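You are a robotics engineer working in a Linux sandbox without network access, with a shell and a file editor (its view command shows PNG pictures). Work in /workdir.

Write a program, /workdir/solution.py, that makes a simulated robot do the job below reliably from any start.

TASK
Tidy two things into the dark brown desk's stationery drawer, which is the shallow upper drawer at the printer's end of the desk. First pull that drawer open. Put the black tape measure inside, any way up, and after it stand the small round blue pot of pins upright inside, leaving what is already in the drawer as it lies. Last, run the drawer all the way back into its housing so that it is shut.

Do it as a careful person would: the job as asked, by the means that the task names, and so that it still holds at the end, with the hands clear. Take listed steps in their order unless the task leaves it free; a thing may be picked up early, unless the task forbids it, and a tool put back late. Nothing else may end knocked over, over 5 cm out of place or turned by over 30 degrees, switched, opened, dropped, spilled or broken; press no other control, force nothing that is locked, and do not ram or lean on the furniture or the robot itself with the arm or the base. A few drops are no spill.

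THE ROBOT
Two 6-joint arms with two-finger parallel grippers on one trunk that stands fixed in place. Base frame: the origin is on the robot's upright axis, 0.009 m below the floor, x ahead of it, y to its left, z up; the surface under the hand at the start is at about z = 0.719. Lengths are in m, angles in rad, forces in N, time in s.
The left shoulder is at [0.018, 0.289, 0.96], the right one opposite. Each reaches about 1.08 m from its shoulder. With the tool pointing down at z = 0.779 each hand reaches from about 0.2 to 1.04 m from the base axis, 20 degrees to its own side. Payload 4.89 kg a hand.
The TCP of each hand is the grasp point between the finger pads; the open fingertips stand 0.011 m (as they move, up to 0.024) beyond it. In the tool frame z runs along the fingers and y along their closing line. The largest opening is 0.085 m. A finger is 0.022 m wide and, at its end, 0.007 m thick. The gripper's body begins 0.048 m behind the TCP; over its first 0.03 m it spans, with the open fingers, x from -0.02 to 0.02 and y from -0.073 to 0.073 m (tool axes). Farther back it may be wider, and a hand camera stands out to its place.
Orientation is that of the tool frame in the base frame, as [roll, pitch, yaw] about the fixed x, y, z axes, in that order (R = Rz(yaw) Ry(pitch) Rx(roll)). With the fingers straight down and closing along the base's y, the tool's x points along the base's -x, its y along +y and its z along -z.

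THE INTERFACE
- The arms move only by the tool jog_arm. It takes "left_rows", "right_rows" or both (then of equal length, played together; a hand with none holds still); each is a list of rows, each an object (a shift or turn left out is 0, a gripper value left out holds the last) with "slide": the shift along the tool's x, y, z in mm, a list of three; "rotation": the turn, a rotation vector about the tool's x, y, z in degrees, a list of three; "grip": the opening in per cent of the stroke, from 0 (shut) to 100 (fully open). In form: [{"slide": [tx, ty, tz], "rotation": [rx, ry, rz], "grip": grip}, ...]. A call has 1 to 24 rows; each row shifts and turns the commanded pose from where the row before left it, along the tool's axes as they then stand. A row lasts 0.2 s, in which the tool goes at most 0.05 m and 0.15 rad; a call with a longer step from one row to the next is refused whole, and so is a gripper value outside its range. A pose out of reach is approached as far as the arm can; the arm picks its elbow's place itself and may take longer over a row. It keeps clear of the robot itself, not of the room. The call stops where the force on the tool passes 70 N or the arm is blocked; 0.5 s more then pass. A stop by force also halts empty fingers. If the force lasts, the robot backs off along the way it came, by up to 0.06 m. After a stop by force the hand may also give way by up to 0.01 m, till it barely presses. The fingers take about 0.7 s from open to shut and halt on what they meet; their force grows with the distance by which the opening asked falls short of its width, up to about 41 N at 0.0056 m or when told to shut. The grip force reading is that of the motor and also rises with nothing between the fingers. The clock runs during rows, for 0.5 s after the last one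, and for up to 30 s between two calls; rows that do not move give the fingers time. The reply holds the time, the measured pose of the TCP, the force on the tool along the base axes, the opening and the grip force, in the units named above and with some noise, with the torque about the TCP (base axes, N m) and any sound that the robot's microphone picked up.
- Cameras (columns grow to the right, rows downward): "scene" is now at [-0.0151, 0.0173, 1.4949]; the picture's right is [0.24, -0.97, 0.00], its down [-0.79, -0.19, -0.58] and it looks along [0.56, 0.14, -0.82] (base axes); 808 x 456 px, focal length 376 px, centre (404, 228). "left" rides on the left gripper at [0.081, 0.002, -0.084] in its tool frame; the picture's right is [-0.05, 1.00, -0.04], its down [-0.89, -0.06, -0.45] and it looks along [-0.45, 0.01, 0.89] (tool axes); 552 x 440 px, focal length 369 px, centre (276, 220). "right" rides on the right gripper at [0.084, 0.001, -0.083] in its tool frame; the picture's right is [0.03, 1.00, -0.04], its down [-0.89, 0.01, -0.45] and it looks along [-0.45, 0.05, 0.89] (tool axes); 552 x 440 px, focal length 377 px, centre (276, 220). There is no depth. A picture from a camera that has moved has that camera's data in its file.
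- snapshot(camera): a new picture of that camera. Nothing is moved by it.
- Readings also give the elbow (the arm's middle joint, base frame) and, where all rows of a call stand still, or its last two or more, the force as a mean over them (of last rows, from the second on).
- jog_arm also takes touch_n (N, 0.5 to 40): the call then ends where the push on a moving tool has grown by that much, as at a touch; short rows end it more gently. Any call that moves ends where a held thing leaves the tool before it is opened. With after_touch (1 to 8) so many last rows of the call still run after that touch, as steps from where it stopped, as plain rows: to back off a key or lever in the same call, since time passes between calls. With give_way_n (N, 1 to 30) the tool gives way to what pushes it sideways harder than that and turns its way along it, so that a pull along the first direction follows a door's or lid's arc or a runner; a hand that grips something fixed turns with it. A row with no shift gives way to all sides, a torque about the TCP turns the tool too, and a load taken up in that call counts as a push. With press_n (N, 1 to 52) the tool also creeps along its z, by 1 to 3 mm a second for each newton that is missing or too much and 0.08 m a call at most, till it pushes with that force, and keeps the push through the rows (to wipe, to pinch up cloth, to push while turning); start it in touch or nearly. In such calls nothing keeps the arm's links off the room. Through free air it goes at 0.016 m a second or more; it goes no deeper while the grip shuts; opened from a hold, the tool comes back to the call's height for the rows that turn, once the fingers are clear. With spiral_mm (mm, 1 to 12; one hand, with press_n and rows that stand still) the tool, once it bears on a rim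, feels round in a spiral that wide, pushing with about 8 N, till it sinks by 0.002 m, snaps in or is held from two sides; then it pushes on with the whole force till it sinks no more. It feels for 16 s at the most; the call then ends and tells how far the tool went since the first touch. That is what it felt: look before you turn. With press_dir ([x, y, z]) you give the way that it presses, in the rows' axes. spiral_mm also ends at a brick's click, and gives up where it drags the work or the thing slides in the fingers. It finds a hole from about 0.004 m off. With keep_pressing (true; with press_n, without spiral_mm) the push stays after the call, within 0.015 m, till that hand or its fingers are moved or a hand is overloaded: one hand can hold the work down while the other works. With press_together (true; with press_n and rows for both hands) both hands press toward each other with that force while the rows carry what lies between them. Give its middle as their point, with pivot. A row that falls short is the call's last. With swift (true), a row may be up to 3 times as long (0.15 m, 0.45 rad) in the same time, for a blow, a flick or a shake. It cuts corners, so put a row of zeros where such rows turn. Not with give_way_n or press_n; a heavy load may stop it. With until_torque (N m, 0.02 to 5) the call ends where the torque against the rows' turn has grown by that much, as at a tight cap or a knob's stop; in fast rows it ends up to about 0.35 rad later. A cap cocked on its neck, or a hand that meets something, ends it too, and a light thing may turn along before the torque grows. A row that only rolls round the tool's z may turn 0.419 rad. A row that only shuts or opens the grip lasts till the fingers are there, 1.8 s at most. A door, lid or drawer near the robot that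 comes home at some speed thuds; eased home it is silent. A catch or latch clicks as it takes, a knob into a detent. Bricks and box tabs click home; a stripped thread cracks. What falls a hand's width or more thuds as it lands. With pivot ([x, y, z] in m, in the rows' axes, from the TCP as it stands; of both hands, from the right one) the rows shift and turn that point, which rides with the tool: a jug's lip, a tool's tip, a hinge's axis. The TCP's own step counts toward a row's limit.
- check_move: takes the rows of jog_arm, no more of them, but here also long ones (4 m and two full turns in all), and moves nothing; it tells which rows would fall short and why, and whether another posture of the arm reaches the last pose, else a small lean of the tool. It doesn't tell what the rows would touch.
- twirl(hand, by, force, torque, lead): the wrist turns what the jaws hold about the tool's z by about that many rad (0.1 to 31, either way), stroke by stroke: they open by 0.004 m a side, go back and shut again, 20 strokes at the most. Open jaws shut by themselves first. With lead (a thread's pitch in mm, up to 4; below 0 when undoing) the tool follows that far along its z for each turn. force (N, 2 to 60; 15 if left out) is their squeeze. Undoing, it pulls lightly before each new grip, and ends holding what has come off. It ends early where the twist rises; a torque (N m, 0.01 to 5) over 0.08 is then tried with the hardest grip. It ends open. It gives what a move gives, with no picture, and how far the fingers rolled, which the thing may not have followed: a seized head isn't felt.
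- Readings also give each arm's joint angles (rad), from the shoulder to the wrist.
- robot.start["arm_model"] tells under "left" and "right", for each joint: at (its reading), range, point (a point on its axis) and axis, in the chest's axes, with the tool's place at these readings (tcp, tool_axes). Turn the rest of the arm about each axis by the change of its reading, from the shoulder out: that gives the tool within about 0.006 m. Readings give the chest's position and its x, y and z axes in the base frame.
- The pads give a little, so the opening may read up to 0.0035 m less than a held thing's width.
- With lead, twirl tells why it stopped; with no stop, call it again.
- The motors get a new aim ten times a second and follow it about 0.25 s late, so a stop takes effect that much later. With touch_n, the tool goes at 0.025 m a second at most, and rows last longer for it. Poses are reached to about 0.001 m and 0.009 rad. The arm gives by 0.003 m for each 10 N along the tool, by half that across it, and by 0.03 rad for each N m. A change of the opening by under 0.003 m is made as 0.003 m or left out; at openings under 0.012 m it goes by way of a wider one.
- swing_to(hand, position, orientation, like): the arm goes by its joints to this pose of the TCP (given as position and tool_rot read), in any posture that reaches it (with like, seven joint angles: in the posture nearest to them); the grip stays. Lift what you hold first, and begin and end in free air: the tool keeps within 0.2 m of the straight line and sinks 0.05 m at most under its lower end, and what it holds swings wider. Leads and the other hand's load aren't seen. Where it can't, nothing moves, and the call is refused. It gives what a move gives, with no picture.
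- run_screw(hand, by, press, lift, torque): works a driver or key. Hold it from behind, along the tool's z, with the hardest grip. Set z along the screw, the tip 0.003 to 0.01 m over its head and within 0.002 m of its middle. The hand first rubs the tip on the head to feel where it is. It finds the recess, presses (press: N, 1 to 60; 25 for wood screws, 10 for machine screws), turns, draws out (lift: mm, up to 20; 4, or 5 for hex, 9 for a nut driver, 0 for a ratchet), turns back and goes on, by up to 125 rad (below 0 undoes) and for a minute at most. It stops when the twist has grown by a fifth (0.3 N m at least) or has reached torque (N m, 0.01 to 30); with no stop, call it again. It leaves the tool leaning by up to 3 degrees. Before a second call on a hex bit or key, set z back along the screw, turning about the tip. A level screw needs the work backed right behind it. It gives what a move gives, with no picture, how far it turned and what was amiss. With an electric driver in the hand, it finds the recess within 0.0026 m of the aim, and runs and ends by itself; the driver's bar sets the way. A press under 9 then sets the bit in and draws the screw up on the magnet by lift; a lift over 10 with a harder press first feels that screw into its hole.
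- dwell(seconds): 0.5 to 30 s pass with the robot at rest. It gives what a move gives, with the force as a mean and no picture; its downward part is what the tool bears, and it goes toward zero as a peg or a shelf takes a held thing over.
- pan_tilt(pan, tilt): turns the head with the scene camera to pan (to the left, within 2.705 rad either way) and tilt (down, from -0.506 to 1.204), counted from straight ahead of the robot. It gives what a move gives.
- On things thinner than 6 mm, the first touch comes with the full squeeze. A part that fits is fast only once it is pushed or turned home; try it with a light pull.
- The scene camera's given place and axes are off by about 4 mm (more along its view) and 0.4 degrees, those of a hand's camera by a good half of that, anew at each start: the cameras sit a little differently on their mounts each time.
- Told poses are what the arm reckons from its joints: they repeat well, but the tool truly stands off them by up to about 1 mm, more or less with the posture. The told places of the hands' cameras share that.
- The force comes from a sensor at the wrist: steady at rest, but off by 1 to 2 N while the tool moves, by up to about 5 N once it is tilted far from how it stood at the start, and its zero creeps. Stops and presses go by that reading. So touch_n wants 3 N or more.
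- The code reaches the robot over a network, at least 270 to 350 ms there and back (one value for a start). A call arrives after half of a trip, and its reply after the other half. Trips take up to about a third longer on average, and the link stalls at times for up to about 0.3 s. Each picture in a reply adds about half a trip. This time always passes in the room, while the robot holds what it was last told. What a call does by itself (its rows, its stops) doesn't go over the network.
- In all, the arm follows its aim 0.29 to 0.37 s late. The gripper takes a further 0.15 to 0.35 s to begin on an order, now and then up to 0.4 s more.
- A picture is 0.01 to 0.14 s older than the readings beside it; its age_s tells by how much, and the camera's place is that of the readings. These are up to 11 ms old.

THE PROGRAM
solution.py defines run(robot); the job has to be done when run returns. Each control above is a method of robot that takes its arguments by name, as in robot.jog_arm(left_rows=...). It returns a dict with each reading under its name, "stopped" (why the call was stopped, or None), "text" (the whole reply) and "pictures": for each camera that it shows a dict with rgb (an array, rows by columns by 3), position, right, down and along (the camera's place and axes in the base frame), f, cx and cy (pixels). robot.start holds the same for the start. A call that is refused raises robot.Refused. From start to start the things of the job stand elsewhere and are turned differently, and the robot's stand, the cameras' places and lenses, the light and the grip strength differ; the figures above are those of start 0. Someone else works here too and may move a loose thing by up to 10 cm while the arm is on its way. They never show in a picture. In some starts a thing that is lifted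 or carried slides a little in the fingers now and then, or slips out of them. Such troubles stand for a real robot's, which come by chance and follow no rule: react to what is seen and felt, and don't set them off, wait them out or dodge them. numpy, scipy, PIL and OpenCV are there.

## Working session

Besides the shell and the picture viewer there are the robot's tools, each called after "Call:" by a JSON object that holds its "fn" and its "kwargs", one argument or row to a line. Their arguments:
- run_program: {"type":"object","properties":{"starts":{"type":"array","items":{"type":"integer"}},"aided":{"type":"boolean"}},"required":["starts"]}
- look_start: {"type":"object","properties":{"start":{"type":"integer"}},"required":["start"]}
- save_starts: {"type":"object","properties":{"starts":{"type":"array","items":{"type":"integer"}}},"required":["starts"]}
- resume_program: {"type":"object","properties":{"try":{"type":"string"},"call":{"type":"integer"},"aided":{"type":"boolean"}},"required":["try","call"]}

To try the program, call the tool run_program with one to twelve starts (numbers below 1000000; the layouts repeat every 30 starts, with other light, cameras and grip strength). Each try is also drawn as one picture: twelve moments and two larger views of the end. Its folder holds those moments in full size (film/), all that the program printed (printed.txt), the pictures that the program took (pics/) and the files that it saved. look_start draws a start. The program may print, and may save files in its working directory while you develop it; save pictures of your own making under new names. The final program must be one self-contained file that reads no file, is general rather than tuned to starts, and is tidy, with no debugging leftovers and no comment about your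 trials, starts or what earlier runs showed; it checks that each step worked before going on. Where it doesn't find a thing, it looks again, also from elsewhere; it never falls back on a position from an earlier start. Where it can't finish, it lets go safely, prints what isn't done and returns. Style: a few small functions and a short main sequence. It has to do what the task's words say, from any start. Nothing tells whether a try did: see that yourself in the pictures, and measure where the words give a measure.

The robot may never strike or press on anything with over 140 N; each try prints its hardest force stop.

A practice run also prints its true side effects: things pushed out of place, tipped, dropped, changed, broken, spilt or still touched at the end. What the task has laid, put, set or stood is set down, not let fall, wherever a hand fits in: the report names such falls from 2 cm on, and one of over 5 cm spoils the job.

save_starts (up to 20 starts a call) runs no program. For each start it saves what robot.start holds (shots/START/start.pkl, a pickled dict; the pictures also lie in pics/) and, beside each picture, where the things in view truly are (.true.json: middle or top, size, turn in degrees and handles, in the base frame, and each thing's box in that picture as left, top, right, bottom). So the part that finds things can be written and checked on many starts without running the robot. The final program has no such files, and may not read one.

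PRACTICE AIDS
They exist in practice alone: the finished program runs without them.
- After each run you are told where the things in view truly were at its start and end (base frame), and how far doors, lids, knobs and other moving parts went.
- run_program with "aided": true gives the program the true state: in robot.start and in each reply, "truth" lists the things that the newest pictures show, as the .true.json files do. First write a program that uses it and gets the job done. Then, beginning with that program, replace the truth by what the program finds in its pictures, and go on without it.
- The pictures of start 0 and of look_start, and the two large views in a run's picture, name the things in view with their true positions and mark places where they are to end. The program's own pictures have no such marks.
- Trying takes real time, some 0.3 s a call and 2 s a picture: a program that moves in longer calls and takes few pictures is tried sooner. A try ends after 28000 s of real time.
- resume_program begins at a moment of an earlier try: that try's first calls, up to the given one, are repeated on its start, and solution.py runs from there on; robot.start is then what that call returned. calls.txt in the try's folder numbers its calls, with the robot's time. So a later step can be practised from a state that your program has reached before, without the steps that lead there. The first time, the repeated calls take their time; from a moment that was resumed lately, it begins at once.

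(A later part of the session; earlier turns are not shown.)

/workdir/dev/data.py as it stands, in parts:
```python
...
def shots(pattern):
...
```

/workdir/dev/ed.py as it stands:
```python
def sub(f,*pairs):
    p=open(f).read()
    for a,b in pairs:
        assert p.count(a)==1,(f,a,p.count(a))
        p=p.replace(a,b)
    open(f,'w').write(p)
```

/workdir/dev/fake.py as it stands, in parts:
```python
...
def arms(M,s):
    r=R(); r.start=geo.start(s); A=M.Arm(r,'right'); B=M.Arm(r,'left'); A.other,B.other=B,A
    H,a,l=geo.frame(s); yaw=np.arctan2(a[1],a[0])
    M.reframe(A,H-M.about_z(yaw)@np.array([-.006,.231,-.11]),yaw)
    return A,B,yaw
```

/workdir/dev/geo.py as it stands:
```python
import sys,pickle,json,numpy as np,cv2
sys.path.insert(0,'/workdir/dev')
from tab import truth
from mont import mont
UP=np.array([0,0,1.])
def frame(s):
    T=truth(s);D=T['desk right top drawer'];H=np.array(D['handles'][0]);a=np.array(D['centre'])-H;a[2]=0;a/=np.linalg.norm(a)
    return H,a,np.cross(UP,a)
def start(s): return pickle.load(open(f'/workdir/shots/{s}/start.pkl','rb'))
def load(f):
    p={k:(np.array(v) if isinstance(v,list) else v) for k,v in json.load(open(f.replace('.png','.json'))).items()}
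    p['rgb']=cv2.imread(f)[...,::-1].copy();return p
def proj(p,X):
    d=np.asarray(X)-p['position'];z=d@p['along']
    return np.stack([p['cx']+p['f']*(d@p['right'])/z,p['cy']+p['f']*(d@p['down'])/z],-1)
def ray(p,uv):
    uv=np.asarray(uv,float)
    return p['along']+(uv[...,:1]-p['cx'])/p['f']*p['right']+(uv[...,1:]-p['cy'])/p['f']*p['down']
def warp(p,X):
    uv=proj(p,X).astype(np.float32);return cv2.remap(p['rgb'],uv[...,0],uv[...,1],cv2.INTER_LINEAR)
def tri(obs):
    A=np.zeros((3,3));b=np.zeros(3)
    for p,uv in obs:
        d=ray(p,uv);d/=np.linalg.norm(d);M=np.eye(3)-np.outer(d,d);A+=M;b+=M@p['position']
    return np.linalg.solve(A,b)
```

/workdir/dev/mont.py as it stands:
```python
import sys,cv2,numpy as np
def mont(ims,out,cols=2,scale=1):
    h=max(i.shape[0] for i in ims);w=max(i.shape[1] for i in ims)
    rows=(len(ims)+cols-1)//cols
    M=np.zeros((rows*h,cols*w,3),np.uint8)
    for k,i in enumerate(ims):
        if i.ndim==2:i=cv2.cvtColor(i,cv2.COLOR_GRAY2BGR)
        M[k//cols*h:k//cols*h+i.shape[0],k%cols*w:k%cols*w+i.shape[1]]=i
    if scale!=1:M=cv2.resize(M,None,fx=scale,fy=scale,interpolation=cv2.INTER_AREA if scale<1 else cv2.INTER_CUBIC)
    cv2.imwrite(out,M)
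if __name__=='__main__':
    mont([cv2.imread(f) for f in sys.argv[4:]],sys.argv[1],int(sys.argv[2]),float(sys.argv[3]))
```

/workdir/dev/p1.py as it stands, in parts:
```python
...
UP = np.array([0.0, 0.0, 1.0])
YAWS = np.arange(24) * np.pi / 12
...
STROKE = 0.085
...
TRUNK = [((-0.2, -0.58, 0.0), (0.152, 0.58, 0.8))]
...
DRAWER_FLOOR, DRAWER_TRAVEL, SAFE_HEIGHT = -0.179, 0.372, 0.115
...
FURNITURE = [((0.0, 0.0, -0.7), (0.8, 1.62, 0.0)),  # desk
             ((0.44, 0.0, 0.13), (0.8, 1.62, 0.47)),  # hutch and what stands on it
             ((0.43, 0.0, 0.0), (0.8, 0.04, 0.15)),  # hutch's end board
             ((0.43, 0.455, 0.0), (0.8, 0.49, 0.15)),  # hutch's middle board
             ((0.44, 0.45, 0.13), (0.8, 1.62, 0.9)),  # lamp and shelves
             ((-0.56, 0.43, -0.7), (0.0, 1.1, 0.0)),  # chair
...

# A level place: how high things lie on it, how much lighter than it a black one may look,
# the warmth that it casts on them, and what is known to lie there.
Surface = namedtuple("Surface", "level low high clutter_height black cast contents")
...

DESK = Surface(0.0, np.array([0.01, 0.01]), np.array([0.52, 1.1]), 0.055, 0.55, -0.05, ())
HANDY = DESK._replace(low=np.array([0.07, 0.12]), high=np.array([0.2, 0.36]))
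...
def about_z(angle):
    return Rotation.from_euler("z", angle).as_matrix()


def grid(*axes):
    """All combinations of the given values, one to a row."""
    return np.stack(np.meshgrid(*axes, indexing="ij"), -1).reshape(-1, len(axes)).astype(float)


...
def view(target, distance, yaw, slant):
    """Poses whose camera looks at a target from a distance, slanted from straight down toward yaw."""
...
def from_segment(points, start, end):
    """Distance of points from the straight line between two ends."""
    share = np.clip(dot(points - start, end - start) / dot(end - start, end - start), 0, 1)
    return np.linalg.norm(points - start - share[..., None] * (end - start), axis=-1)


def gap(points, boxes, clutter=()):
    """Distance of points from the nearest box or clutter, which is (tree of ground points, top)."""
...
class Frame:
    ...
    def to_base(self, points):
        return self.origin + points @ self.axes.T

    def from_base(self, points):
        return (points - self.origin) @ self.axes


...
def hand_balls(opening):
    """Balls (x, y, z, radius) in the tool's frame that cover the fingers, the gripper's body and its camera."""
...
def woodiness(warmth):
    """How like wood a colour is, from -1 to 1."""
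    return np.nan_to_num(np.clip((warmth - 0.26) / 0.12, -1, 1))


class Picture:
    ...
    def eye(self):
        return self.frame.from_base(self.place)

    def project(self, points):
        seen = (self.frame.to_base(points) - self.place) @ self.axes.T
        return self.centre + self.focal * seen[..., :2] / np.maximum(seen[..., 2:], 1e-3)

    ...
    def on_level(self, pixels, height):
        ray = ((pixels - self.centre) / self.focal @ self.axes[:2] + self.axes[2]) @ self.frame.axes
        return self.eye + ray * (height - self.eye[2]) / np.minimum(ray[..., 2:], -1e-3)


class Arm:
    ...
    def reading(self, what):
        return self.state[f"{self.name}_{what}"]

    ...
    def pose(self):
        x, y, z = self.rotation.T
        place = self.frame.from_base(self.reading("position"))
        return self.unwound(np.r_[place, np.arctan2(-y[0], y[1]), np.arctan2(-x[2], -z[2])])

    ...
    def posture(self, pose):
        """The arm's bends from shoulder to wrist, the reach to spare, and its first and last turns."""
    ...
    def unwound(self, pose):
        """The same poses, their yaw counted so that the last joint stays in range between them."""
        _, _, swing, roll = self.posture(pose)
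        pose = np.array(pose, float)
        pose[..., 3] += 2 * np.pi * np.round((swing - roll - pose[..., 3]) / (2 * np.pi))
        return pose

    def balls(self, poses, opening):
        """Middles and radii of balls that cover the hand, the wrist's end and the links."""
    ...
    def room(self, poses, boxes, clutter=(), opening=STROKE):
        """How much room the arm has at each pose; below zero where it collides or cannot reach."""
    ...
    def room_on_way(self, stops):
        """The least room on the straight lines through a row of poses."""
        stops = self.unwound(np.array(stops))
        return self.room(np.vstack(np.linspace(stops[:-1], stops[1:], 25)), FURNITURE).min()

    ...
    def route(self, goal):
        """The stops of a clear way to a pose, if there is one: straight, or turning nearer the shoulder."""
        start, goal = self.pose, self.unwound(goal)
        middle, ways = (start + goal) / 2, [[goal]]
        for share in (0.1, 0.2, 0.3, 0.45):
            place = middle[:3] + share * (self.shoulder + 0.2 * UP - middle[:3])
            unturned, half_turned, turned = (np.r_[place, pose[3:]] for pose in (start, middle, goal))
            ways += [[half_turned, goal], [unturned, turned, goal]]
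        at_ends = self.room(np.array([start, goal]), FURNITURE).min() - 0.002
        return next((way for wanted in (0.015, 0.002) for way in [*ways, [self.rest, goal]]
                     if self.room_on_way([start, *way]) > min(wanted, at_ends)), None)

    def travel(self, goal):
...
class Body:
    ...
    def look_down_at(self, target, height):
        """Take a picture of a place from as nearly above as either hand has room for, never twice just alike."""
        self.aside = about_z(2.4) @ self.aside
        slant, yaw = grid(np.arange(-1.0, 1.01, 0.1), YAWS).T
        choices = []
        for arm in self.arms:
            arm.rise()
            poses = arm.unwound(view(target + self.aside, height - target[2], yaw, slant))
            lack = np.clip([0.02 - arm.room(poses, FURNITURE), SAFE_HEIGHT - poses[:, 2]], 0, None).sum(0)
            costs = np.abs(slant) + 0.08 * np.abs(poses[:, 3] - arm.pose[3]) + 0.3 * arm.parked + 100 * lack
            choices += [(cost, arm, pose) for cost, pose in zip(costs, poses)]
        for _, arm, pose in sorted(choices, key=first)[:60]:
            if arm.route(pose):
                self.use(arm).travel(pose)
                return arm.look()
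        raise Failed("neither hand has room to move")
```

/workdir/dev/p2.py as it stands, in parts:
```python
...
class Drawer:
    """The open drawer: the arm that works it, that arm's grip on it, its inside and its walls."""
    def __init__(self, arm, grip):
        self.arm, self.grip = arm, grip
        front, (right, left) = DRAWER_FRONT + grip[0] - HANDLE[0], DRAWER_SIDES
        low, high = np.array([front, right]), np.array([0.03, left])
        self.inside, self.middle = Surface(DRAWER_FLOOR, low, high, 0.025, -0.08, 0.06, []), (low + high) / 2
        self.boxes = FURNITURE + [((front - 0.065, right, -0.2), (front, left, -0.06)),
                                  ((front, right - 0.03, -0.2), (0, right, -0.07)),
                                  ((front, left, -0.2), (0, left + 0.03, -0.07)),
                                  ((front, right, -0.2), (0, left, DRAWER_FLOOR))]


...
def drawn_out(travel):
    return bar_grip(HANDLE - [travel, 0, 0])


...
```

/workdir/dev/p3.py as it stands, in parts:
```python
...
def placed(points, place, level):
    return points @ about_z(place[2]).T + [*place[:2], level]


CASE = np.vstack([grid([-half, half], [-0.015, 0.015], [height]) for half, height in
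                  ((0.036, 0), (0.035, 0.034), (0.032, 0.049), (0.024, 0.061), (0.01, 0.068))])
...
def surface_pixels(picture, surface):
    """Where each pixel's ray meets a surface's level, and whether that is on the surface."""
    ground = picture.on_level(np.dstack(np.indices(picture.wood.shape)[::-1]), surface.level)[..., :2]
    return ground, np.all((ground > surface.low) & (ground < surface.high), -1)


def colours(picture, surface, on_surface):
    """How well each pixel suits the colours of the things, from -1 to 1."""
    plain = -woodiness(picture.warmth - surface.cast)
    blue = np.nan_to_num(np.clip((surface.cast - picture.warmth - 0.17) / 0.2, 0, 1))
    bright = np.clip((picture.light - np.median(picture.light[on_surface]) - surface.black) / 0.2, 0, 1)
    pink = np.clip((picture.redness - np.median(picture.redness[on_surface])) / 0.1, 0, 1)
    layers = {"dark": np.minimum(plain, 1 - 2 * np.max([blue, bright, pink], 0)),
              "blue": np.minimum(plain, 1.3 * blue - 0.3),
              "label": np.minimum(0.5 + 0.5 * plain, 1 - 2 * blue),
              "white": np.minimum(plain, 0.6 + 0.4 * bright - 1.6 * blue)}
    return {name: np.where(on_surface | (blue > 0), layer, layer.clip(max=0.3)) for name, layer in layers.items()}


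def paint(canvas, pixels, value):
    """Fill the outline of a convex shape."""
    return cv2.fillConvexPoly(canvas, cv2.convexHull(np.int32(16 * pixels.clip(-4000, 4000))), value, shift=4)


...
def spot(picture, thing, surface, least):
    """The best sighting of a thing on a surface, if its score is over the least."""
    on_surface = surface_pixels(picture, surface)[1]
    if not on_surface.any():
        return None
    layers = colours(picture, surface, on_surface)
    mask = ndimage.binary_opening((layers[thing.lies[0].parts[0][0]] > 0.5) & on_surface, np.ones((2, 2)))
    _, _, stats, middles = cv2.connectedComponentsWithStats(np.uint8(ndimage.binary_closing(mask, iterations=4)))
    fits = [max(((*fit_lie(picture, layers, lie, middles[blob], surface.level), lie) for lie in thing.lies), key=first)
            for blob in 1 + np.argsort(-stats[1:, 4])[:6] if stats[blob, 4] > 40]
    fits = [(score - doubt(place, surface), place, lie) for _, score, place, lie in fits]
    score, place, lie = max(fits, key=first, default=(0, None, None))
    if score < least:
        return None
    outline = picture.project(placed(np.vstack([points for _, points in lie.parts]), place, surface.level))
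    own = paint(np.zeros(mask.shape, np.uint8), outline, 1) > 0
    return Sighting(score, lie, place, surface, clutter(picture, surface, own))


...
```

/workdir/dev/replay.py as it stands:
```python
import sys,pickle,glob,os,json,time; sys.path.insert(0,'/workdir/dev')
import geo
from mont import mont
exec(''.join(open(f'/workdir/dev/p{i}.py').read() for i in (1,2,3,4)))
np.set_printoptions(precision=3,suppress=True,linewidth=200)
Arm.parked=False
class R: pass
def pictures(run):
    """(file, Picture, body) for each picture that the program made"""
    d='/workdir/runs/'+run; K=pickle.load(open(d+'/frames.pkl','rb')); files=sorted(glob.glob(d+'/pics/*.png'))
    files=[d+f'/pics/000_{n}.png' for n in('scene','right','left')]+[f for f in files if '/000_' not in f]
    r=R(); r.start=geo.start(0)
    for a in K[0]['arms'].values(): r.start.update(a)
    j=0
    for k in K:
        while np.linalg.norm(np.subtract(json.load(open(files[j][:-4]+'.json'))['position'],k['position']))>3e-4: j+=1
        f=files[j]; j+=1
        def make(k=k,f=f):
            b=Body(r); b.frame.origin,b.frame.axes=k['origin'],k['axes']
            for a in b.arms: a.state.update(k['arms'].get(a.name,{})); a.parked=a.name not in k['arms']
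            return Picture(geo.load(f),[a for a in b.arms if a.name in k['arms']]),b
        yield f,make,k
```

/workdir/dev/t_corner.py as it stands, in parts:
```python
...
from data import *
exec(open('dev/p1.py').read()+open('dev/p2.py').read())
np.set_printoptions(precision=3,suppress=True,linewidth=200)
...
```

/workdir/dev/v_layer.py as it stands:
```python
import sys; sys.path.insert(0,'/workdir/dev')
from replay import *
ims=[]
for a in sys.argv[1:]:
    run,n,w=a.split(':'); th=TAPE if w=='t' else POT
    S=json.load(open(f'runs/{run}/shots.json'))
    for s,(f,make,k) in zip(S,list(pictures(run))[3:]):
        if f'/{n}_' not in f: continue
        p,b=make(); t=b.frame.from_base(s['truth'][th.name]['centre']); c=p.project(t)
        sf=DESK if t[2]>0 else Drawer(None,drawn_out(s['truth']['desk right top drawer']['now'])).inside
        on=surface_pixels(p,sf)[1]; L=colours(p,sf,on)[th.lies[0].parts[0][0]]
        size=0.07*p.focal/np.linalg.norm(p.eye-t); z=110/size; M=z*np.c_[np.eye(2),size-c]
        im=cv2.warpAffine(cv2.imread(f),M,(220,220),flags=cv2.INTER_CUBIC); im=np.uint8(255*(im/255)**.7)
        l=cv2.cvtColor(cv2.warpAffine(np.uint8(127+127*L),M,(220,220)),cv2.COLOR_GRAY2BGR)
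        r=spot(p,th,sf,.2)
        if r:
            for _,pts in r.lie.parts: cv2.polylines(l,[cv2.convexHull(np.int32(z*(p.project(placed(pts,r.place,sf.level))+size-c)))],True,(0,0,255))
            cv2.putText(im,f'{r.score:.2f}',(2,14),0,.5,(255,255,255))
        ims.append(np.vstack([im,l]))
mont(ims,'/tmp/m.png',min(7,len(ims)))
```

```bash
cd /workdir && cat > /tmp/l.py <<'EOF'
import sys; sys.path.insert(0,'/workdir/dev')
from replay import *
run='041_start328'
S=json.load(open(f'runs/{run}/shots.json')); ims=[]
for s,(f,make,k) in zip(S,list(pictures(run))[3:]):
    if 'search' not in s['who']: continue
    p,b=make(); t=b.frame.from_base(s['truth']['tape measure']['centre'])
    if t[2]>0 or p.on_level(p.centre,DRAWER_FLOOR)[0]>0: continue
    sf=Drawer(None,drawn_out(s['truth']['desk right top drawer']['now'])).inside
    c=p.project(t); on=surface_pixels(p,sf)[1]
    size=0.07*p.focal/np.linalg.norm(p.eye-t); z=90/size; M=z*np.c_[np.eye(2),size-c]
    W=lambda a: cv2.cvtColor(cv2.warpAffine(np.uint8(np.clip(np.nan_to_num(a),0,1)*255),M,(180,180)),cv2.COLOR_GRAY2BGR)
    plain=-woodiness(p.warmth-sf.cast); bright=(p.light-np.median(p.light[on])-sf.black)/.2; pink=(p.redness-np.median(p.redness[on]))/.1
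    u,v=c.astype(int); box=np.s_[v-6:v+6,u-6:u+6]
    print(f[-13:],'light',(p.light[box].mean()-np.median(p.light[on])).round(2),'pcts',np.percentile(p.light[on],[10,25,50,75,90])-np.median(p.light[on]),'red',(p.redness[box].mean()-np.median(p.redness[on])).round(2),'warm',p.warmth[box].mean().round(2), np.nanmedian(p.warmth[on]).round(2))
    ims.append(np.vstack([cv2.warpAffine(cv2.imread(f),M,(180,180)),W(.5+.5*plain),W(1-bright),W(1-pink)]))
mont(ims[:9],'/tmp/m.png',9)
EOF
python3 /tmp/l.py
```

```text
061_right.png light 0.19 pcts [-0.563 -0.224  0.     0.514  0.671] red -0.22 warm 0.08 0.65
069_right.png light 0.14 pcts [-0.454 -0.214 -0.     0.487  0.649] red -0.23 warm 0.04 0.61
071_right.png light 0.11 pcts [-0.431 -0.206  0.     0.473  0.674] red -0.24 warm 0.06 0.63
089_right.png light -0.09 pcts [-0.524 -0.215  0.     0.47   0.657] red -0.22 warm nan 0.59
091_right.png light 0.12 pcts [-0.433 -0.208 -0.     0.478  0.69 ] red -0.24 warm 0.06 0.62
093_right.png light 0.15 pcts [-0.436 -0.203  0.     0.485  0.712] red -0.24 warm 0.06 0.63
101_right.png light 0.15 pcts [-0.474 -0.219  0.     0.5    0.725] red -0.23 warm 0.04 0.62
103_right.png light 0.11 pcts [-0.437 -0.209  0.     0.474  0.677] red -0.24 warm 0.05 0.62
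numpy/_core/fromnumeric.py:3860: RuntimeWarning: Mean of empty slice.
  return _methods._mean(a, axis=axis, dtype=dtype,
numpy/_core/_methods.py:144: RuntimeWarning: invalid value encountered in divide
  ret = ret.dtype.type(ret / rcount)
/tmp/l.py:15: RuntimeWarning: Mean of empty slice.
  print(f[-13:],'light',(p.light[box].mean()-np.median(p.light[on])).round(2),'pcts',np.percentile(p.light[on],[10,25,50,75,90])-np.median(p.light[on]),'red',(p.redness[box].mean()-np.median(p.redness[on])).round(2),'warm',p.warmth[box].mean().round(2), np.nanmedian(p.warmth[on]).round(2))
Traceback (most recent call last):
  File "/tmp/l.py", line 15, in <module>
    print(f[-13:],'light',(p.light[box].mean()-np.median(p.light[on])).round(2),'pcts',np.percentile(p.light[on],[10,25,50,75,90])-np.median(p.light[on]),'red',(p.redness[box].mean()-np.median(p.redness[on])).round(2),'warm',p.warmth[box].mean().round(2), np.nanmedian(p.warmth[on]).round(2))
                                                                                       ~~~~~~~~~~~~~^^^^^^^^^^^^^^^^^^^^^^^^^^^^^^
IndexError: index -1 is out of bounds for axis 0 with size 0
```

View /tmp/m.png

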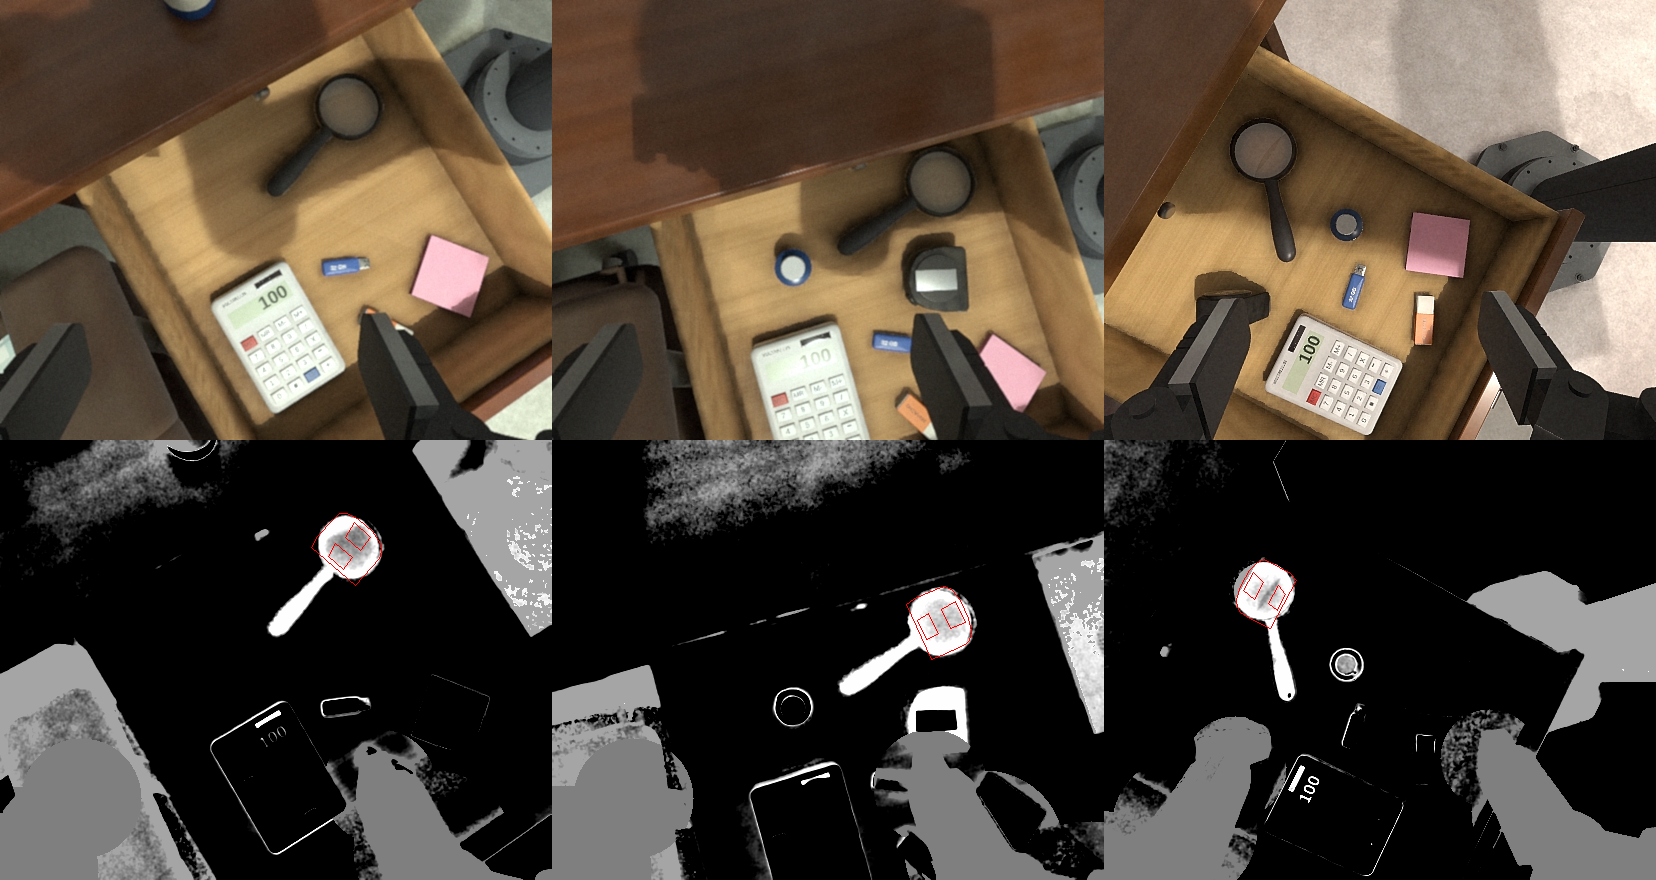

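```bash
cd /workdir && cat > /tmp/st.py <<'EOF'
import sys; sys.path.insert(0,'/workdir/dev')
from replay import *
from multiprocessing import Pool
cv2.setNumThreads(1)
def one(run):
    try: S=json.load(open(f'runs/{run}/shots.json')); P=list(pictures(run))[3:]
    except Exception as e: return []
    out=[]
    for s,(f,make,k) in zip(S,P):
        if 'find_' in s['who'] or not s['truth'] or 'tape measure' not in s['truth']: continue
        p,b=make(); T=s['truth']['tape measure']; t=b.frame.from_base(T['centre'])
        sf=DESK if t[2]>0 else Drawer(None,drawn_out(s['truth']['desk right top drawer']['now'])).inside
        if (sf is DESK)!=(p.on_level(p.centre,sf.level)[0]>0): continue
        c=p.project(t); u,v=c.astype(int)
        if not(30<u<522 and 30<v<410 and np.isfinite(p.warmth[v-20:v+20,u-20:u+20]).all()): continue
        on=surface_pixels(p,sf)[1]; wood=on&(p.wood>0)
        if not wood.any() or T['tilt']>20: continue
        ty=np.radians(T['yaw'])-np.arctan2(b.frame.axes[1,0],b.frame.axes[0,0])
        own=paint(np.zeros(on.shape,np.uint8),p.project(placed(CASE*[.85,.7,1],np.r_[t[:2],ty],sf.level)),1)>0
        own&=p.wood<0
        if own.sum()<100: continue
        row=[np.percentile(p.light[own],75),np.median(p.light[on]),*np.percentile(p.light[wood],[75,90,97])]
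        for name in ('calculator','magnifying glass','magnifier'):
            C=s['truth'].get(name)
            if name=='calculator':
                val=np.nan
                if C and sf is not DESK:
                    u,v=p.project(b.frame.from_base(C['centre'])).astype(int)
                    if 30<u<522 and 30<v<410 and np.isfinite(p.warmth[v-25:v+25,u-25:u+25]).all(): val=np.percentile(p.light[v-25:v+25,u-25:u+25],30)
                row.append(val)
        out.append((f[14:],sf is DESK,row))
    return out
runs=sorted(os.path.basename(os.path.dirname(f)) for f in glob.glob('runs/*/frames.pkl'))
with Pool() as P: O=sum(P.map(one,runs,1),[])
pickle.dump(O,open('/tmp/st.pkl','wb'))
for desk in (True,False):
    A=np.array([r for f,d,r in O if d==desk]); print('desk' if desk else 'drawer',len(A))
    for j,n in enumerate(['median','p75','p90','p97'],1):
        print(' ',n,'tape',np.percentile(A[:,0]-A[:,j],[0,10,50,90,97,100]),'calc',np.nanpercentile(A[:,5]-A[:,j],[0,3,10,50,100]) if not desk else '')
EOF
time python3 /tmp/st.py 2>&1 | tail -14
```

```text
desk 203
  median tape [-0.272 -0.115  0.178  0.308  0.347  0.374] calc 
  p75 tape [-0.47  -0.321  0.059  0.205  0.236  0.259] calc 
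  p90 tape [-0.548 -0.441 -0.045  0.107  0.152  0.177] calc 
  p97 tape [-0.706 -0.518 -0.183  0.002  0.066  0.124] calc 
drawer 169
  median tape [-1.075 -0.6   -0.494 -0.204  0.118  0.223] calc [0.266 0.284 0.314 0.445 1.066]
  p75 tape [-1.224 -0.902 -0.568 -0.499 -0.256 -0.192] calc [0.211 0.221 0.268 0.358 0.622]
  p90 tape [-1.265 -1.118 -0.616 -0.54  -0.426 -0.374] calc [0.162 0.177 0.224 0.304 0.487]
  p97 tape [-1.287 -1.16  -0.65  -0.568 -0.483 -0.444] calc [0.135 0.154 0.19  0.261 0.433]
real	0m13.630s
user	0m22.614s
sys	0m2.492s
```

```bash
cd /workdir && grep -n " l move" runs/041_start328/log.txt | cut -c1-420; cat > /tmp/r.py <<'EOF'
import sys; sys.path.insert(0,'/workdir/dev')
from replay import *
P=list(pictures('041_start328'))
for f,make,k in P:
    if 'left' in f and int(os.path.basename(f)[:3])>50:
        p,b=make(); A=b.arms[1]; print(f,A.pose,A.rest,A.reading('joint angles'))
J=json.load(open('runs/040_start328/pics/125_left.json')); print(J['position'],p.place)
for berth in (0,.01,.02):
    A.berth=berth
    start,goal=A.pose,A.unwound(A.rest)
    middle, ways = (start + goal) / 2, [[goal]]
    for share in (0.1, 0.2, 0.3, 0.45):
        place = middle[:3] + share * (A.shoulder + 0.2 * UP - middle[:3])
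        u,h,t = (np.r_[place, pose[3:]] for pose in (start, middle, goal))
        ways += [[h, goal], [u, t, goal]]
    print(berth,A.room(np.array([start,goal]),FURNITURE),np.array([A.room_on_way([start,*w]) for w in ways]), A.route(A.rest) is not None)
A.berth=0
poses=np.linspace(A.pose,A.unwound(A.rest),12); m,r=A.balls(poses,STROKE)
for i,bx in enumerate(FURNITURE): g=gap(m,[bx])-r; print(i,g.min(1).min().round(3),np.unravel_index(g.argmin(),g.shape))
g=gap(b.frame.to_base(m),TRUNK)-r; print('trunk',g.min(1)); print('spare',A.posture(poses)[1])
EOF
python3 /tmp/r.py
```

```text
2:  9.7 l move<find_desk 19 p[0.4168, 0.2889, 1.4299] F[0.6, -0.1, 0.1] w0.0851 g0.1   
126:  210.9 l move<travel<look_down_at 24 p[0.8597, 0.2316, 0.9691] F[0.4, -0.4, 1.0] w0.0851 g0.2  ["stopped left hand out of reach, approached as far as the arm can: row 23 (row 23: the arm would meet the robot's body; short by 0.012 m and 0.035 rad)"] 
129:  216.3 l move<travel<look_down_at 20 p[0.5609, -0.0949, 0.8505] F[0.2, -0.2, -1.1] w0.0851 g0.1   
132:  219.2 l move<travel<look_down_at 5 p[0.4423, -0.08, 0.8497] F[0.5, -0.1, -0.6] w0.0851 g0.1   
135:  224.3 l move<travel<look_down_at 15 p[0.7522, -0.2357, 1.0396] F[-0.1, -0.6, -1.2] w0.0851 g0.1   
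138:  227.7 l move<travel<look_down_at 8 p[0.7056, -0.1701, 0.8547] F[-0.6, -1.0, -0.7] w0.0851 g0.1   
141:  241.3 l move<travel<park 24 p[0.5063, 0.1481, 1.2539] F[0.7, 0.2, -0.2] w0.0851 g0.0   
142:  245.0 l move<travel<park 14 p[0.4178, 0.2891, 1.4311] F[0.2, -0.2, -0.1] w0.0851 g0.1   
/workdir/runs/041_start328/pics/120_left.png [-0.052  0.645  0.267 -1.377 -1.002] [-0.427  0.402  0.728  0.354  0.   ] [0.312, 0.874, 0.0, 1.124, 2.3, 2.543, -1.932]
/workdir/runs/041_start328/pics/123_left.png [-0.068  0.203  0.148 -2.88  -0.468] [-0.427  0.402  0.728  0.354  0.   ] [0.641, 0.613, 0.0, 1.777, 2.848, 1.656, -2.965]
/workdir/runs/041_start328/pics/125_left.png [-0.168  0.137  0.147 -2.881 -0.466] [-0.427  0.402  0.728  0.354  0.   ] [0.759, 0.476, 0.0, 2.028, 2.95, 1.714, -2.861]
/workdir/runs/041_start328/pics/127_left.png [ 0.169  0.22   0.337 -2.88  -0.463] [-0.427  0.402  0.728  0.354  0.   ] [0.639, 1.009, 0.0, 0.496, 1.96, 1.656, -2.965]
/workdir/runs/041_start328/pics/129_left.png [ 0.091  0.239  0.152 -2.613 -0.265] [-0.427  0.402  0.728  0.354  0.   ] [0.618, 0.956, 0.0, 0.981, 2.18, 1.681, -2.716]
[0.9862, 0.1792, 1.034] [ 0.759 -0.179  0.953]
0 [0.031 0.035] [ 0.028  0.028  0.028  0.028  0.028  0.028 -1.     0.028 -1.   ] True
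0.01 [0.021 0.025] [ 0.018  0.018  0.018  0.018  0.018  0.018 -1.     0.018 -1.   ] True
0.02 [0.011 0.015] [ 0.008  0.008  0.008  0.008  0.008  0.008 -1.     0.008 -1.   ] True
0 0.125 (np.int64(0), np.int64(14))
1 0.125 (np.int64(0), np.int64(14))
2 0.125 (np.int64(0), np.int64(14))
3 0.125 (np.int64(0), np.int64(14))
4 0.125 (np.int64(0), np.int64(14))
5 0.125 (np.int64(0), np.int64(14))
6 0.125 (np.int64(0), np.int64(14))
7 0.085 (np.int64(4), np.int64(26))
trunk [0.085 0.085 0.085 0.085 0.085 0.085 0.085 0.085 0.085 0.085 0.085 0.085]
spare [0.096 0.118 0.134 0.144 0.15  0.15  0.147 0.14  0.128 0.111 0.089 0.061]
```

```bash
cd /workdir && sed -i "s/if 'left' in f and int(os.path.basename(f)\[:3\])>50:/if '120_left' in f:/" /tmp/r.py && cat >> /tmp/r.py <<'EOF'
bends=A.posture(poses)[0]; n=len(hand_balls(STROKE))
for nm,i,j in (('forearm',3,4),('wristside',4,5),('link',5,6)):
    d=from_segment(m[:,:n],bends[:,i:i+1],bends[:,j:j+1])-r[:n]; print(nm,d.min(1),d.argmin(1))
print('roll',A.posture(poses)[3])
print(A.room(poses,FURNITURE))
# pose of the failed try
ax=np.array([J['right'],J['down'],J['along']]); ax0=p.axes
Rt=(ax.T@ax0)@b.frame.axes@A.rotation; pos=np.array(J['position'])+(ax.T@ax0)@(np.array(A.reading('position'))-p.place)
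A.state['left_position']=list(pos); A.state['left_tool_rot']=list(Rotation.from_matrix(Rt).as_euler('xyz'))
print('failed pose',A.pose)
for berth in (0,.01,.02):
    A.berth=berth
    start,goal=A.pose,A.unwound(A.rest)
    middle, ways = (start + goal) / 2, [[goal]]
    for share in (0.1, 0.2, 0.3, 0.45):
        place = middle[:3] + share * (A.shoulder + 0.2 * UP - middle[:3])
        u,h,t = (np.r_[place, pose[3:]] for pose in (start, middle, goal))
        ways += [[h, goal], [u, t, goal]]
    print(berth,A.room(np.array([start,goal]),FURNITURE),np.array([A.room_on_way([start,*w]) for w in ways]), A.route(A.rest) is not None)
A.berth=0
poses=np.linspace(A.pose,A.unwound(A.rest),12); m,r=A.balls(poses,STROKE)
for i,bx in enumerate(FURNITURE): g=gap(m,[bx])-r; print(i,g.min(1).min().round(3),np.unravel_index(g.argmin(),g.shape))
print('spare',A.posture(poses)[1]); print(A.room(poses,FURNITURE))
EOF
python3 /tmp/r.py; grep -h "meet the robot" runs/03[0-9]_*/log.txt runs/02[0-9]_*/log.txt | cut -c1-90 | sort | uniq | head
```

```text
/workdir/runs/041_start328/pics/120_left.png [-0.052  0.645  0.267 -1.377 -1.002] [-0.427  0.402  0.728  0.354  0.   ] [0.312, 0.874, 0.0, 1.124, 2.3, 2.543, -1.932]
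[0.9862, 0.1792, 1.034] [0.847 0.209 1.079]
0 [-0.014  0.035] [-0.017 -0.018 -0.02  -0.018 -0.02  -0.018 -0.02  -0.018 -0.022] False
0.01 [-0.024  0.025] [-0.027 -0.028 -0.03  -0.028 -0.03  -0.028 -0.03  -0.028 -0.032] False
0.02 [-0.034  0.015] [-0.037 -0.038 -0.04  -0.038 -0.04  -0.038 -0.04  -0.038 -0.042] False
0 0.125 (np.int64(0), np.int64(14))
1 0.125 (np.int64(0), np.int64(14))
2 0.125 (np.int64(0), np.int64(14))
3 0.125 (np.int64(0), np.int64(14))
4 0.125 (np.int64(0), np.int64(14))
5 0.125 (np.int64(0), np.int64(14))
6 0.125 (np.int64(0), np.int64(14))
7 -0.015 (np.int64(2), np.int64(25))
trunk [0.085 0.085 0.085 0.085 0.085 0.085 0.085 0.085 0.085 0.085 0.085 0.085]
spare [0.125 0.119 0.106 0.093 0.084 0.078 0.075 0.073 0.073 0.071 0.068 0.061]
forearm [0.071 0.075 0.069 0.068 0.074 0.083 0.094 0.103 0.111 0.116 0.118 0.12 ] [ 9  9 12 12 12 12 12 12 12 10 10 10]
wristside [0.049 0.05  0.051 0.053 0.054 0.055 0.056 0.057 0.057 0.058 0.058 0.058] [10 10 10 10 10 10 10 10 10 10 10 10]
link [-0.003 -0.003 -0.003 -0.003 -0.003 -0.003 -0.003 -0.003 -0.003 -0.003 -0.003 -0.003] [10 10 10 10 10 10 10 10 10 10 10 10]
roll [1.93  1.643 1.421 1.251 1.116 1.    0.894 0.793 0.691 0.586 0.477 0.36 ]
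[-0.014 -0.011 -0.016 -0.017 -0.011 -0.002  0.009  0.018  0.026  0.031  0.033  0.035]
failed pose [ 0.075  0.712  0.221 -1.44  -0.99 ]
0 [-0.012  0.035] [-0.033 -0.025 -0.023 -0.024 -0.023 -0.025 -0.023 -0.024 -0.024] False
0.01 [-0.022  0.025] [-0.043 -0.035 -0.033 -0.034 -0.033 -0.035 -0.033 -0.034 -0.034] False
0.02 [-0.032  0.015] [-0.053 -0.045 -0.043 -0.044 -0.043 -0.045 -0.043 -0.044 -0.044] False
0 0.125 (np.int64(0), np.int64(14))
1 0.125 (np.int64(0), np.int64(14))
2 0.125 (np.int64(0), np.int64(14))
3 0.125 (np.int64(0), np.int64(14))
4 0.125 (np.int64(0), np.int64(14))
5 0.125 (np.int64(0), np.int64(14))
6 0.125 (np.int64(0), np.int64(14))
7 -0.033 (np.int64(4), np.int64(24))
spare [-0.     0.015  0.02   0.022  0.026  0.033  0.041  0.05   0.059  0.065  0.066  0.061]
[-0.012 -0.024 -0.026 -0.024 -0.033 -0.008  0.008  0.018  0.027  0.031  0.033  0.035]
  256.2 r move<travel<transfer 8 p[0.8123, -0.1492, 0.8436] F[-1.4, 1.1, -0.4] w0.0852 g0.
  281.1 r move<travel<transfer 9 p[0.835, -0.1383, 0.8396] F[-1.0, 1.2, -0.3] w0.0852 g0.1
  313.4 r move<travel<transfer 8 p[0.8288, -0.1392, 0.8387] F[-1.4, 1.4, 0.1] w0.0852 g0.1
  337.6 r move<travel<transfer 8 p[0.8314, -0.1364, 0.8386] F[-1.0, 1.4, -0.3] w0.0852 g0.
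  341.7 r move<bring<carry 12 p[0.8031, -0.249, 0.8204] F[0.2, -1.3, 0.6] w0.0396 g35.9  [
  362.5 r move<travel<transfer 8 p[0.8342, -0.1389, 0.8394] F[-1.2, 1.3, 0.2] w0.0852 g0.0
  388.4 r move<travel<transfer 8 p[0.8322, -0.1401, 0.8388] F[-1.4, 1.2, 0.1] w0.0852 g0.2
  414.2 r move<travel<transfer 8 p[0.8288, -0.1396, 0.8389] F[-1.3, 1.5, 0.0] w0.0852 g0.1
  440.1 r move<travel<transfer 8 p[0.8314, -0.1358, 0.8393] F[-1.0, 1.3, 0.0] w0.0852 g0.1
  466.3 r move<travel<transfer 9 p[0.8342, -0.1384, 0.8395] F[-1.4, 1.2, 0.0] w0.0852 g0.0
```

```bash
cd /workdir && cat dev/ed.py; cat dev/t_plan.py; (time python3 dev/t_all.py 02 03 04 2>&1) > /tmp/all_old.txt 2>&1; tail -16 /tmp/all_old.txt; grep -c . /tmp/all_old.txt
```

```text
def sub(f,*pairs):
    p=open(f).read()
    for a,b in pairs:
        assert p.count(a)==1,(f,a,p.count(a))
        p=p.replace(a,b)
    open(f,'w').write(p)
import sys,time; sys.path.insert(0,'dev')
from t_corner import *
exec(open('dev/p3.py').read()+open('dev/p4.py').read())
Arm.parked=False; np.set_printoptions(precision=2)
S=[s for s in shots('008_start32') if s['tag']=='drawer'][0]
F0=Frame(); F0.origin,F0.axes=desk_frame(S['truth']['desk right top drawer']); now=S['truth']['desk right top drawer']['now']
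C0=clutter(handpic(S['file'],F0),Drawer(None,bar_grip(HANDLE)-[now,0,0,0,0]).inside)
def disc(c,r): return rings((r,0),(r/2,0))[:,:2]+c[:2]
starts=[int(a) for a in sys.argv[1:]] or sorted(map(int,os.listdir('shots')))
for s in starts:
    r,F,A=mk(s); T=geo.truth(s); F.origin,F.axes=desk_frame(T['desk right top drawer'])
    travels=np.linspace(0.03,DRAWER_TRAVEL,58); way=bar_grip(HANDLE)-np.outer(travels,[1,0,0,0,0])
    reach={a:longest_pull(a) for a in A}
    arm=max(A,key=reach.get); D=Drawer(arm,bar_grip(HANDLE)-[reach[arm]-.012,0,0,0,0])
    for a in A: a.parked=a is not arm
    D.contents=D.inside.contents; D.contents[:]=[(cKDTree(C0[0].data+[now-reach[arm]+.012,0]),C0[1])]
    vr=[arm.room(arm.unwound(view(HANDLE,d,0.,sl))[None],FURNITURE)[0] for d,sl in((.36,.45),(.22,1.2))]
    line=f"{s} {arm.name[0]} {reach[arm]:.2f}/{reach[arm.other]:.2f} v{min(vr):.3f}"; 
    for th,other in((TAPE,POT),(POT,None)):
        if th.name not in T: line+=' ?'; continue
        t=T[th.name]; c=F.from_base(t['centre']); yaw=np.radians(t['yaw'])-np.arctan2(F.axes[1,0],F.axes[0,0])
        pts=[grid(np.arange(.43,.5,.01),np.arange(0,1,.01))]+[disc(F.from_base(T[n]['centre']),.025) for n in T if 'spool' in n or 'wire' in n or (other and n==other.name)]
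        seen=Sighting(1,th.lies[0],np.r_[c[:2],yaw],DESK,(cKDTree(np.vstack(pts)),.055)); t0=time.time()
        W=[p for a in A for p in plans(a,th,seen,seen.lie.grips,D.inside,D.boxes,D.contents)]
        if not W:
            W=[p for a in A for p in plans(a,th,seen,seen.lie.grips,HANDY,D.boxes,[seen.clutter])]
            if W:
                p=min(W,key=lambda p:p.cost); line+=f' | STAGE c{p.cost:.1f}'; seen=seen._replace(place=np.r_[p.place[:2],yaw+p.place[3]-p.pick[3]]); W=[p for a in A for p in plans(a,th,seen,seen.lie.grips,D.inside,D.boxes,D.contents)]
        if not W: line+=f' | NOPLAN {c}'; continue
        p=min(W,key=lambda p:p.cost); line+=f" | {p.arm.name[0]} c{p.cost:.1f} w{p.width:.3f} lean{p.pick[4]:.1f} to{p.place[:2]} {time.time()-t0:.0f}s"
        D.boxes.append(((*p.place[:2]-.04,DRAWER_FLOOR),(*p.place[:2]+.04,DRAWER_FLOOR+.07)))
    print(line)
('desk', 'pot ', 'FALSE') 3 [0.32  0.322 0.33  0.33  0.33 ] 
('desk', 'pot ', 'lying') 64 [0.74  0.84  0.885 0.92  0.94 ] [3.606 5.099 8.062]
('desk', 'pot ', 'up') 212 [0.59  0.811 0.875 0.93  0.96 ] [2.236 4.231 8.246]
('desk', 'tape', 'FALSE') 89 [0.3   0.32  0.4   0.476 0.5  ] 
('desk', 'tape', 'lying') 40 [0.72  0.768 0.85  0.901 0.94 ] [ 2.236  9.179 15.232]
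('desk', 'tape', 'up') 143 [0.55  0.772 0.87  0.93  0.95 ] [ 2.236  4.472 12.207]
('drawer', 'pot ', 'FALSE') 201 [0.31 0.43 0.46 0.47 0.49] 
('drawer', 'pot ', 'lying') 55 [0.65 0.81 0.85 0.86 0.91] [4.    4.123 5.657]
('drawer', 'pot ', 'up') 62 [0.78  0.822 0.87  0.89  0.91 ] [2.236 4.243 5.   ]
('drawer', 'tape', 'FALSE') 97 [0.33  0.426 0.47  0.564 0.71 ] 
('drawer', 'tape', 'lying') 92 [0.54 0.62 0.79 0.85 0.89] [ 4.357 11.    15.811]
('drawer', 'tape', 'up') 126 [0.5   0.635 0.84  0.89  0.93 ] [ 3.     5.05  12.042]

real	7m13.002s
user	13m45.228s
sys	0m11.079s
112
```

```bash
cd /workdir && python3 - <<'EOF'
import sys; sys.path.insert(0,'dev')
from ed import sub
sub('dev/p1.py',
("""# A level place: how high things lie on it, how much lighter than it a black one may look,
# the warmth""","""# A level place: how high things lie on it, how much lighter than its lit wood a black one may look,
# the warmth"""),
("0.055, 0.55, -0.05, ())","0.055, 0.34, -0.05, ())"),
("""        at_ends = self.room(np.array([start, goal]), FURNITURE).min() - 0.002
        return next((way for wanted in (0.015, 0.002) for way in [*ways, [self.rest, goal]]
                     if self.room_on_way([start, *way]) > min(wanted, at_ends)), None)
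""","""        at_start, at_goal = self.room(np.array([start, goal]), FURNITURE) - 0.002
        margins = np.clip(at_goal, 0, 0.015), 0, -self.berth
        return next((way for margin in margins for way in [*ways, [self.rest, goal]]
                     if self.room_on_way([start, *way]) > min(margin, at_start)), None)
"""),
('''        """Take a picture of a place from as nearly above as either hand has room for, never twice just alike."""
        self.aside = about_z(2.4) @ self.aside
        slant, yaw = grid(np.arange(-1.0, 1.01, 0.1), YAWS).T
''','''        """Take a picture of a place, as steeply and closely as either hand has room for, never twice just alike."""
        self.aside = about_z(2.4) @ self.aside
        slant, yaw, farther = grid(np.arange(-1.0, 1.01, 0.1), YAWS, (0, 0.15, 0.4)).T
'''),
("""            poses = arm.unwound(view(target + self.aside, height - target[2], yaw, slant))
            lack = np.clip([0.02 - arm.room(poses, FURNITURE), SAFE_HEIGHT - poses[:, 2]], 0, None).sum(0)
            costs = np.abs(slant) + 0.08 * np.abs(poses[:, 3] - arm.pose[3]) + 0.3 * arm.parked + 100 * lack
""","""            poses = arm.unwound(view(target + self.aside, height - target[2] + farther[:, None], yaw, slant))
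            costs = 100 * np.clip([0.02 - arm.room(poses, FURNITURE), SAFE_HEIGHT - poses[:, 2]], 0, None).sum(0)
            costs += np.abs(slant) + 6 * farther + 0.08 * np.abs(poses[:, 3] - arm.pose[3]) + 0.3 * arm.parked
"""))
sub('dev/p2.py',("0.025, -0.08, 0.06, [])","0.025, -0.28, 0.06, [])"))
sub('dev/p3.py',
("""    bright = np.clip((picture.light - np.median(picture.light[on_surface]) - surface.black) / 0.2, 0, 1)
""","""    lit_wood = np.percentile(picture.light[on_surface & (picture.wood > 0)], 90)
    bright = np.clip((picture.light - lit_wood - surface.black) / 0.2, 0, 1)
"""),
("""    if not on_surface.any():
""","""    if not np.any(picture.wood[on_surface] > 0):
"""))
EOF
(time python3 dev/t_all.py 02 03 04 2>&1) > /tmp/all_new.txt 2>&1; tail -16 /tmp/all_new.txt; grep -c . /tmp/all_new.txt
```

```text
('desk', 'pot ', 'FALSE') 3 [0.32  0.322 0.33  0.33  0.33 ] 
('desk', 'pot ', 'lying') 64 [0.74 0.84 0.88 0.92 0.94] [3.606 5.099 8.062]
('desk', 'pot ', 'up') 212 [0.59 0.81 0.87 0.93 0.96] [2.236 4.231 8.246]
('desk', 'tape', 'FALSE') 87 [0.3   0.326 0.41  0.474 0.5  ] 
('desk', 'tape', 'lying') 40 [0.73  0.768 0.84  0.901 0.94 ] [ 2.236  9.072 14.866]
('desk', 'tape', 'up') 143 [0.55 0.78 0.87 0.93 0.95] [ 2.236  4.243 11.402]
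('drawer', 'pot ', 'FALSE') 200 [0.37 0.43 0.46 0.47 0.49] 
('drawer', 'pot ', 'lying') 55 [0.64  0.81  0.85  0.866 0.91 ] [4.    4.123 6.403]
('drawer', 'pot ', 'up') 62 [0.75  0.77  0.865 0.89  0.91 ] [2.236 4.243 5.   ]
('drawer', 'tape', 'FALSE') 98 [0.34  0.43  0.485 0.616 0.71 ] 
('drawer', 'tape', 'lying') 91 [0.55 0.62 0.79 0.85 0.89] [ 4.243 11.    15.811]
('drawer', 'tape', 'up') 126 [0.53 0.73 0.85 0.89 0.93] [ 2.236  5.099 14.56 ]

real	7m32.380s
user	14m19.748s
sys	0m11.618s
112
```

```bash
cd /workdir && grep -v "^(" /tmp/all_new.txt | grep -v "^real\|^user\|^sys" | awk '{split($2,a,"/"); k=$1" "a[1]" "$3" "$4" "$5; n[k]++; s[k]=s[k]" "substr(a[3],1,3)":"$8} END{for(k in n) print k,n[k],substr(s[k],1,100)}' | sort
```

```text
     1  :
FALSE 024_start23 tape drawer False 1  031:0.63
FALSE 024_start33 tape drawer False 2  034:0.69 036:0.63
FALSE 027_start4 tape drawer False 1  176:0.66
FALSE 027_start7 tape drawer False 1  029:0.57
FALSE 033_start33 tape drawer False 1  040:0.68
FALSE 033_start88 tape drawer False 1  035:0.7
FALSE 035_start33 tape drawer False 1  040:0.69
FALSE 035_start88 tape drawer False 2  035:0.71 170:0.7
FALSE 038_start308 tape drawer False 1  029:0.66
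FALSE 041_start328 tape drawer False 2  030:0.57 033:0.57
MISS 027_start4 tape drawer True 2  134:0 160:0
MISS 032_start4 tape drawer True 1  113:0
MISS 033_start33 pot drawer True 3  112:0.47 126:0.43 156:0.43
MISS 033_start6 tape drawer True 1  130:0.61
WEAK 024_start17 tape desk True 1  070:0.77
WEAK 027_start4 tape desk True 3  057:0.92 061:0.91 064:0.93
WEAK 027_start4 tape drawer True 3  082:0.86 084:0.86 119:0.86
WEAK 027_start7 pot desk True 1  063:0.6
WEAK 027_start7 tape desk True 3  057:0.79 060:0.94 063:0.82
WEAK 027_start7 tape drawer True 4  081:0.85 083:0.83 152:0.74 154:0.75
WEAK 032_start17 pot desk True 1  045:0.69
WEAK 032_start17 tape desk True 2  038:0.6 074:0.68
WEAK 032_start4 tape desk True 1  064:0.73
WEAK 032_start5 tape desk True 2  065:0.74 082:0.75
WEAK 032_start5 tape drawer True 1  145:0.55
WEAK 033_start2 pot desk True 1  040:0.83
WEAK 033_start2 tape desk True 1  042:0.61
WEAK 033_start2 tape drawer True 1  068:0.69
WEAK 033_start33 pot drawer True 6  102:0.89 104:0.9 129:0.9 131:0.91 139:0.64 141:0.87
WEAK 033_start33 tape drawer True 1  102:0.69
WEAK 033_start6 tape drawer True 22  116:0.68 121:0.69 123:0.63 128:0.66 135:0.62 137:0.62 142:0.61 144:0.67 148:0.61 151:0.69 155:0.65 
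WEAK 033_start7 tape drawer True 4  059:0.62 127:0.64 132:0.59 170:0.84
WEAK 035_start2 pot desk True 2  040:0.78 156:0.85
WEAK 035_start2 tape desk True 1  042:0.56
WEAK 035_start2 tape drawer True 4  141:0.61 159:0.74 195:0.54 197:0.59
WEAK 035_start23 pot desk True 1  083:0.69
WEAK 036_start15 tape drawer True 1  108:0.69
WEAK 036_start2 tape drawer True 1  111:0.78
WEAK 036_start26 tape desk True 1  035:0.65
WEAK 036_start27 tape drawer True 1  108:0.53
WEAK 038_start308 tape drawer True 2  091:0.68 093:0.69
WEAK 041_start328 pot desk True 1  096:0.59
WEAK 041_start328 tape desk True 1  035:0.55
WEAK 041_start328 tape drawer True 3  123:0.6 152:0.63 155:0.65
```

```bash
cd /workdir && python3 dev/v_layer.py 041_start328:061:t 041_start328:069:t 041_start328:071:t 041_start328:091:t 041_start328:093:t 041_start328:101:t 041_start328:103:t 036_start15:108:t 036_start27:108:t 038_start308:091:t 038_start308:093:t 041_start328:123:t 041_start328:152:t 041_start328:155:t
```

```text
(no output)
```

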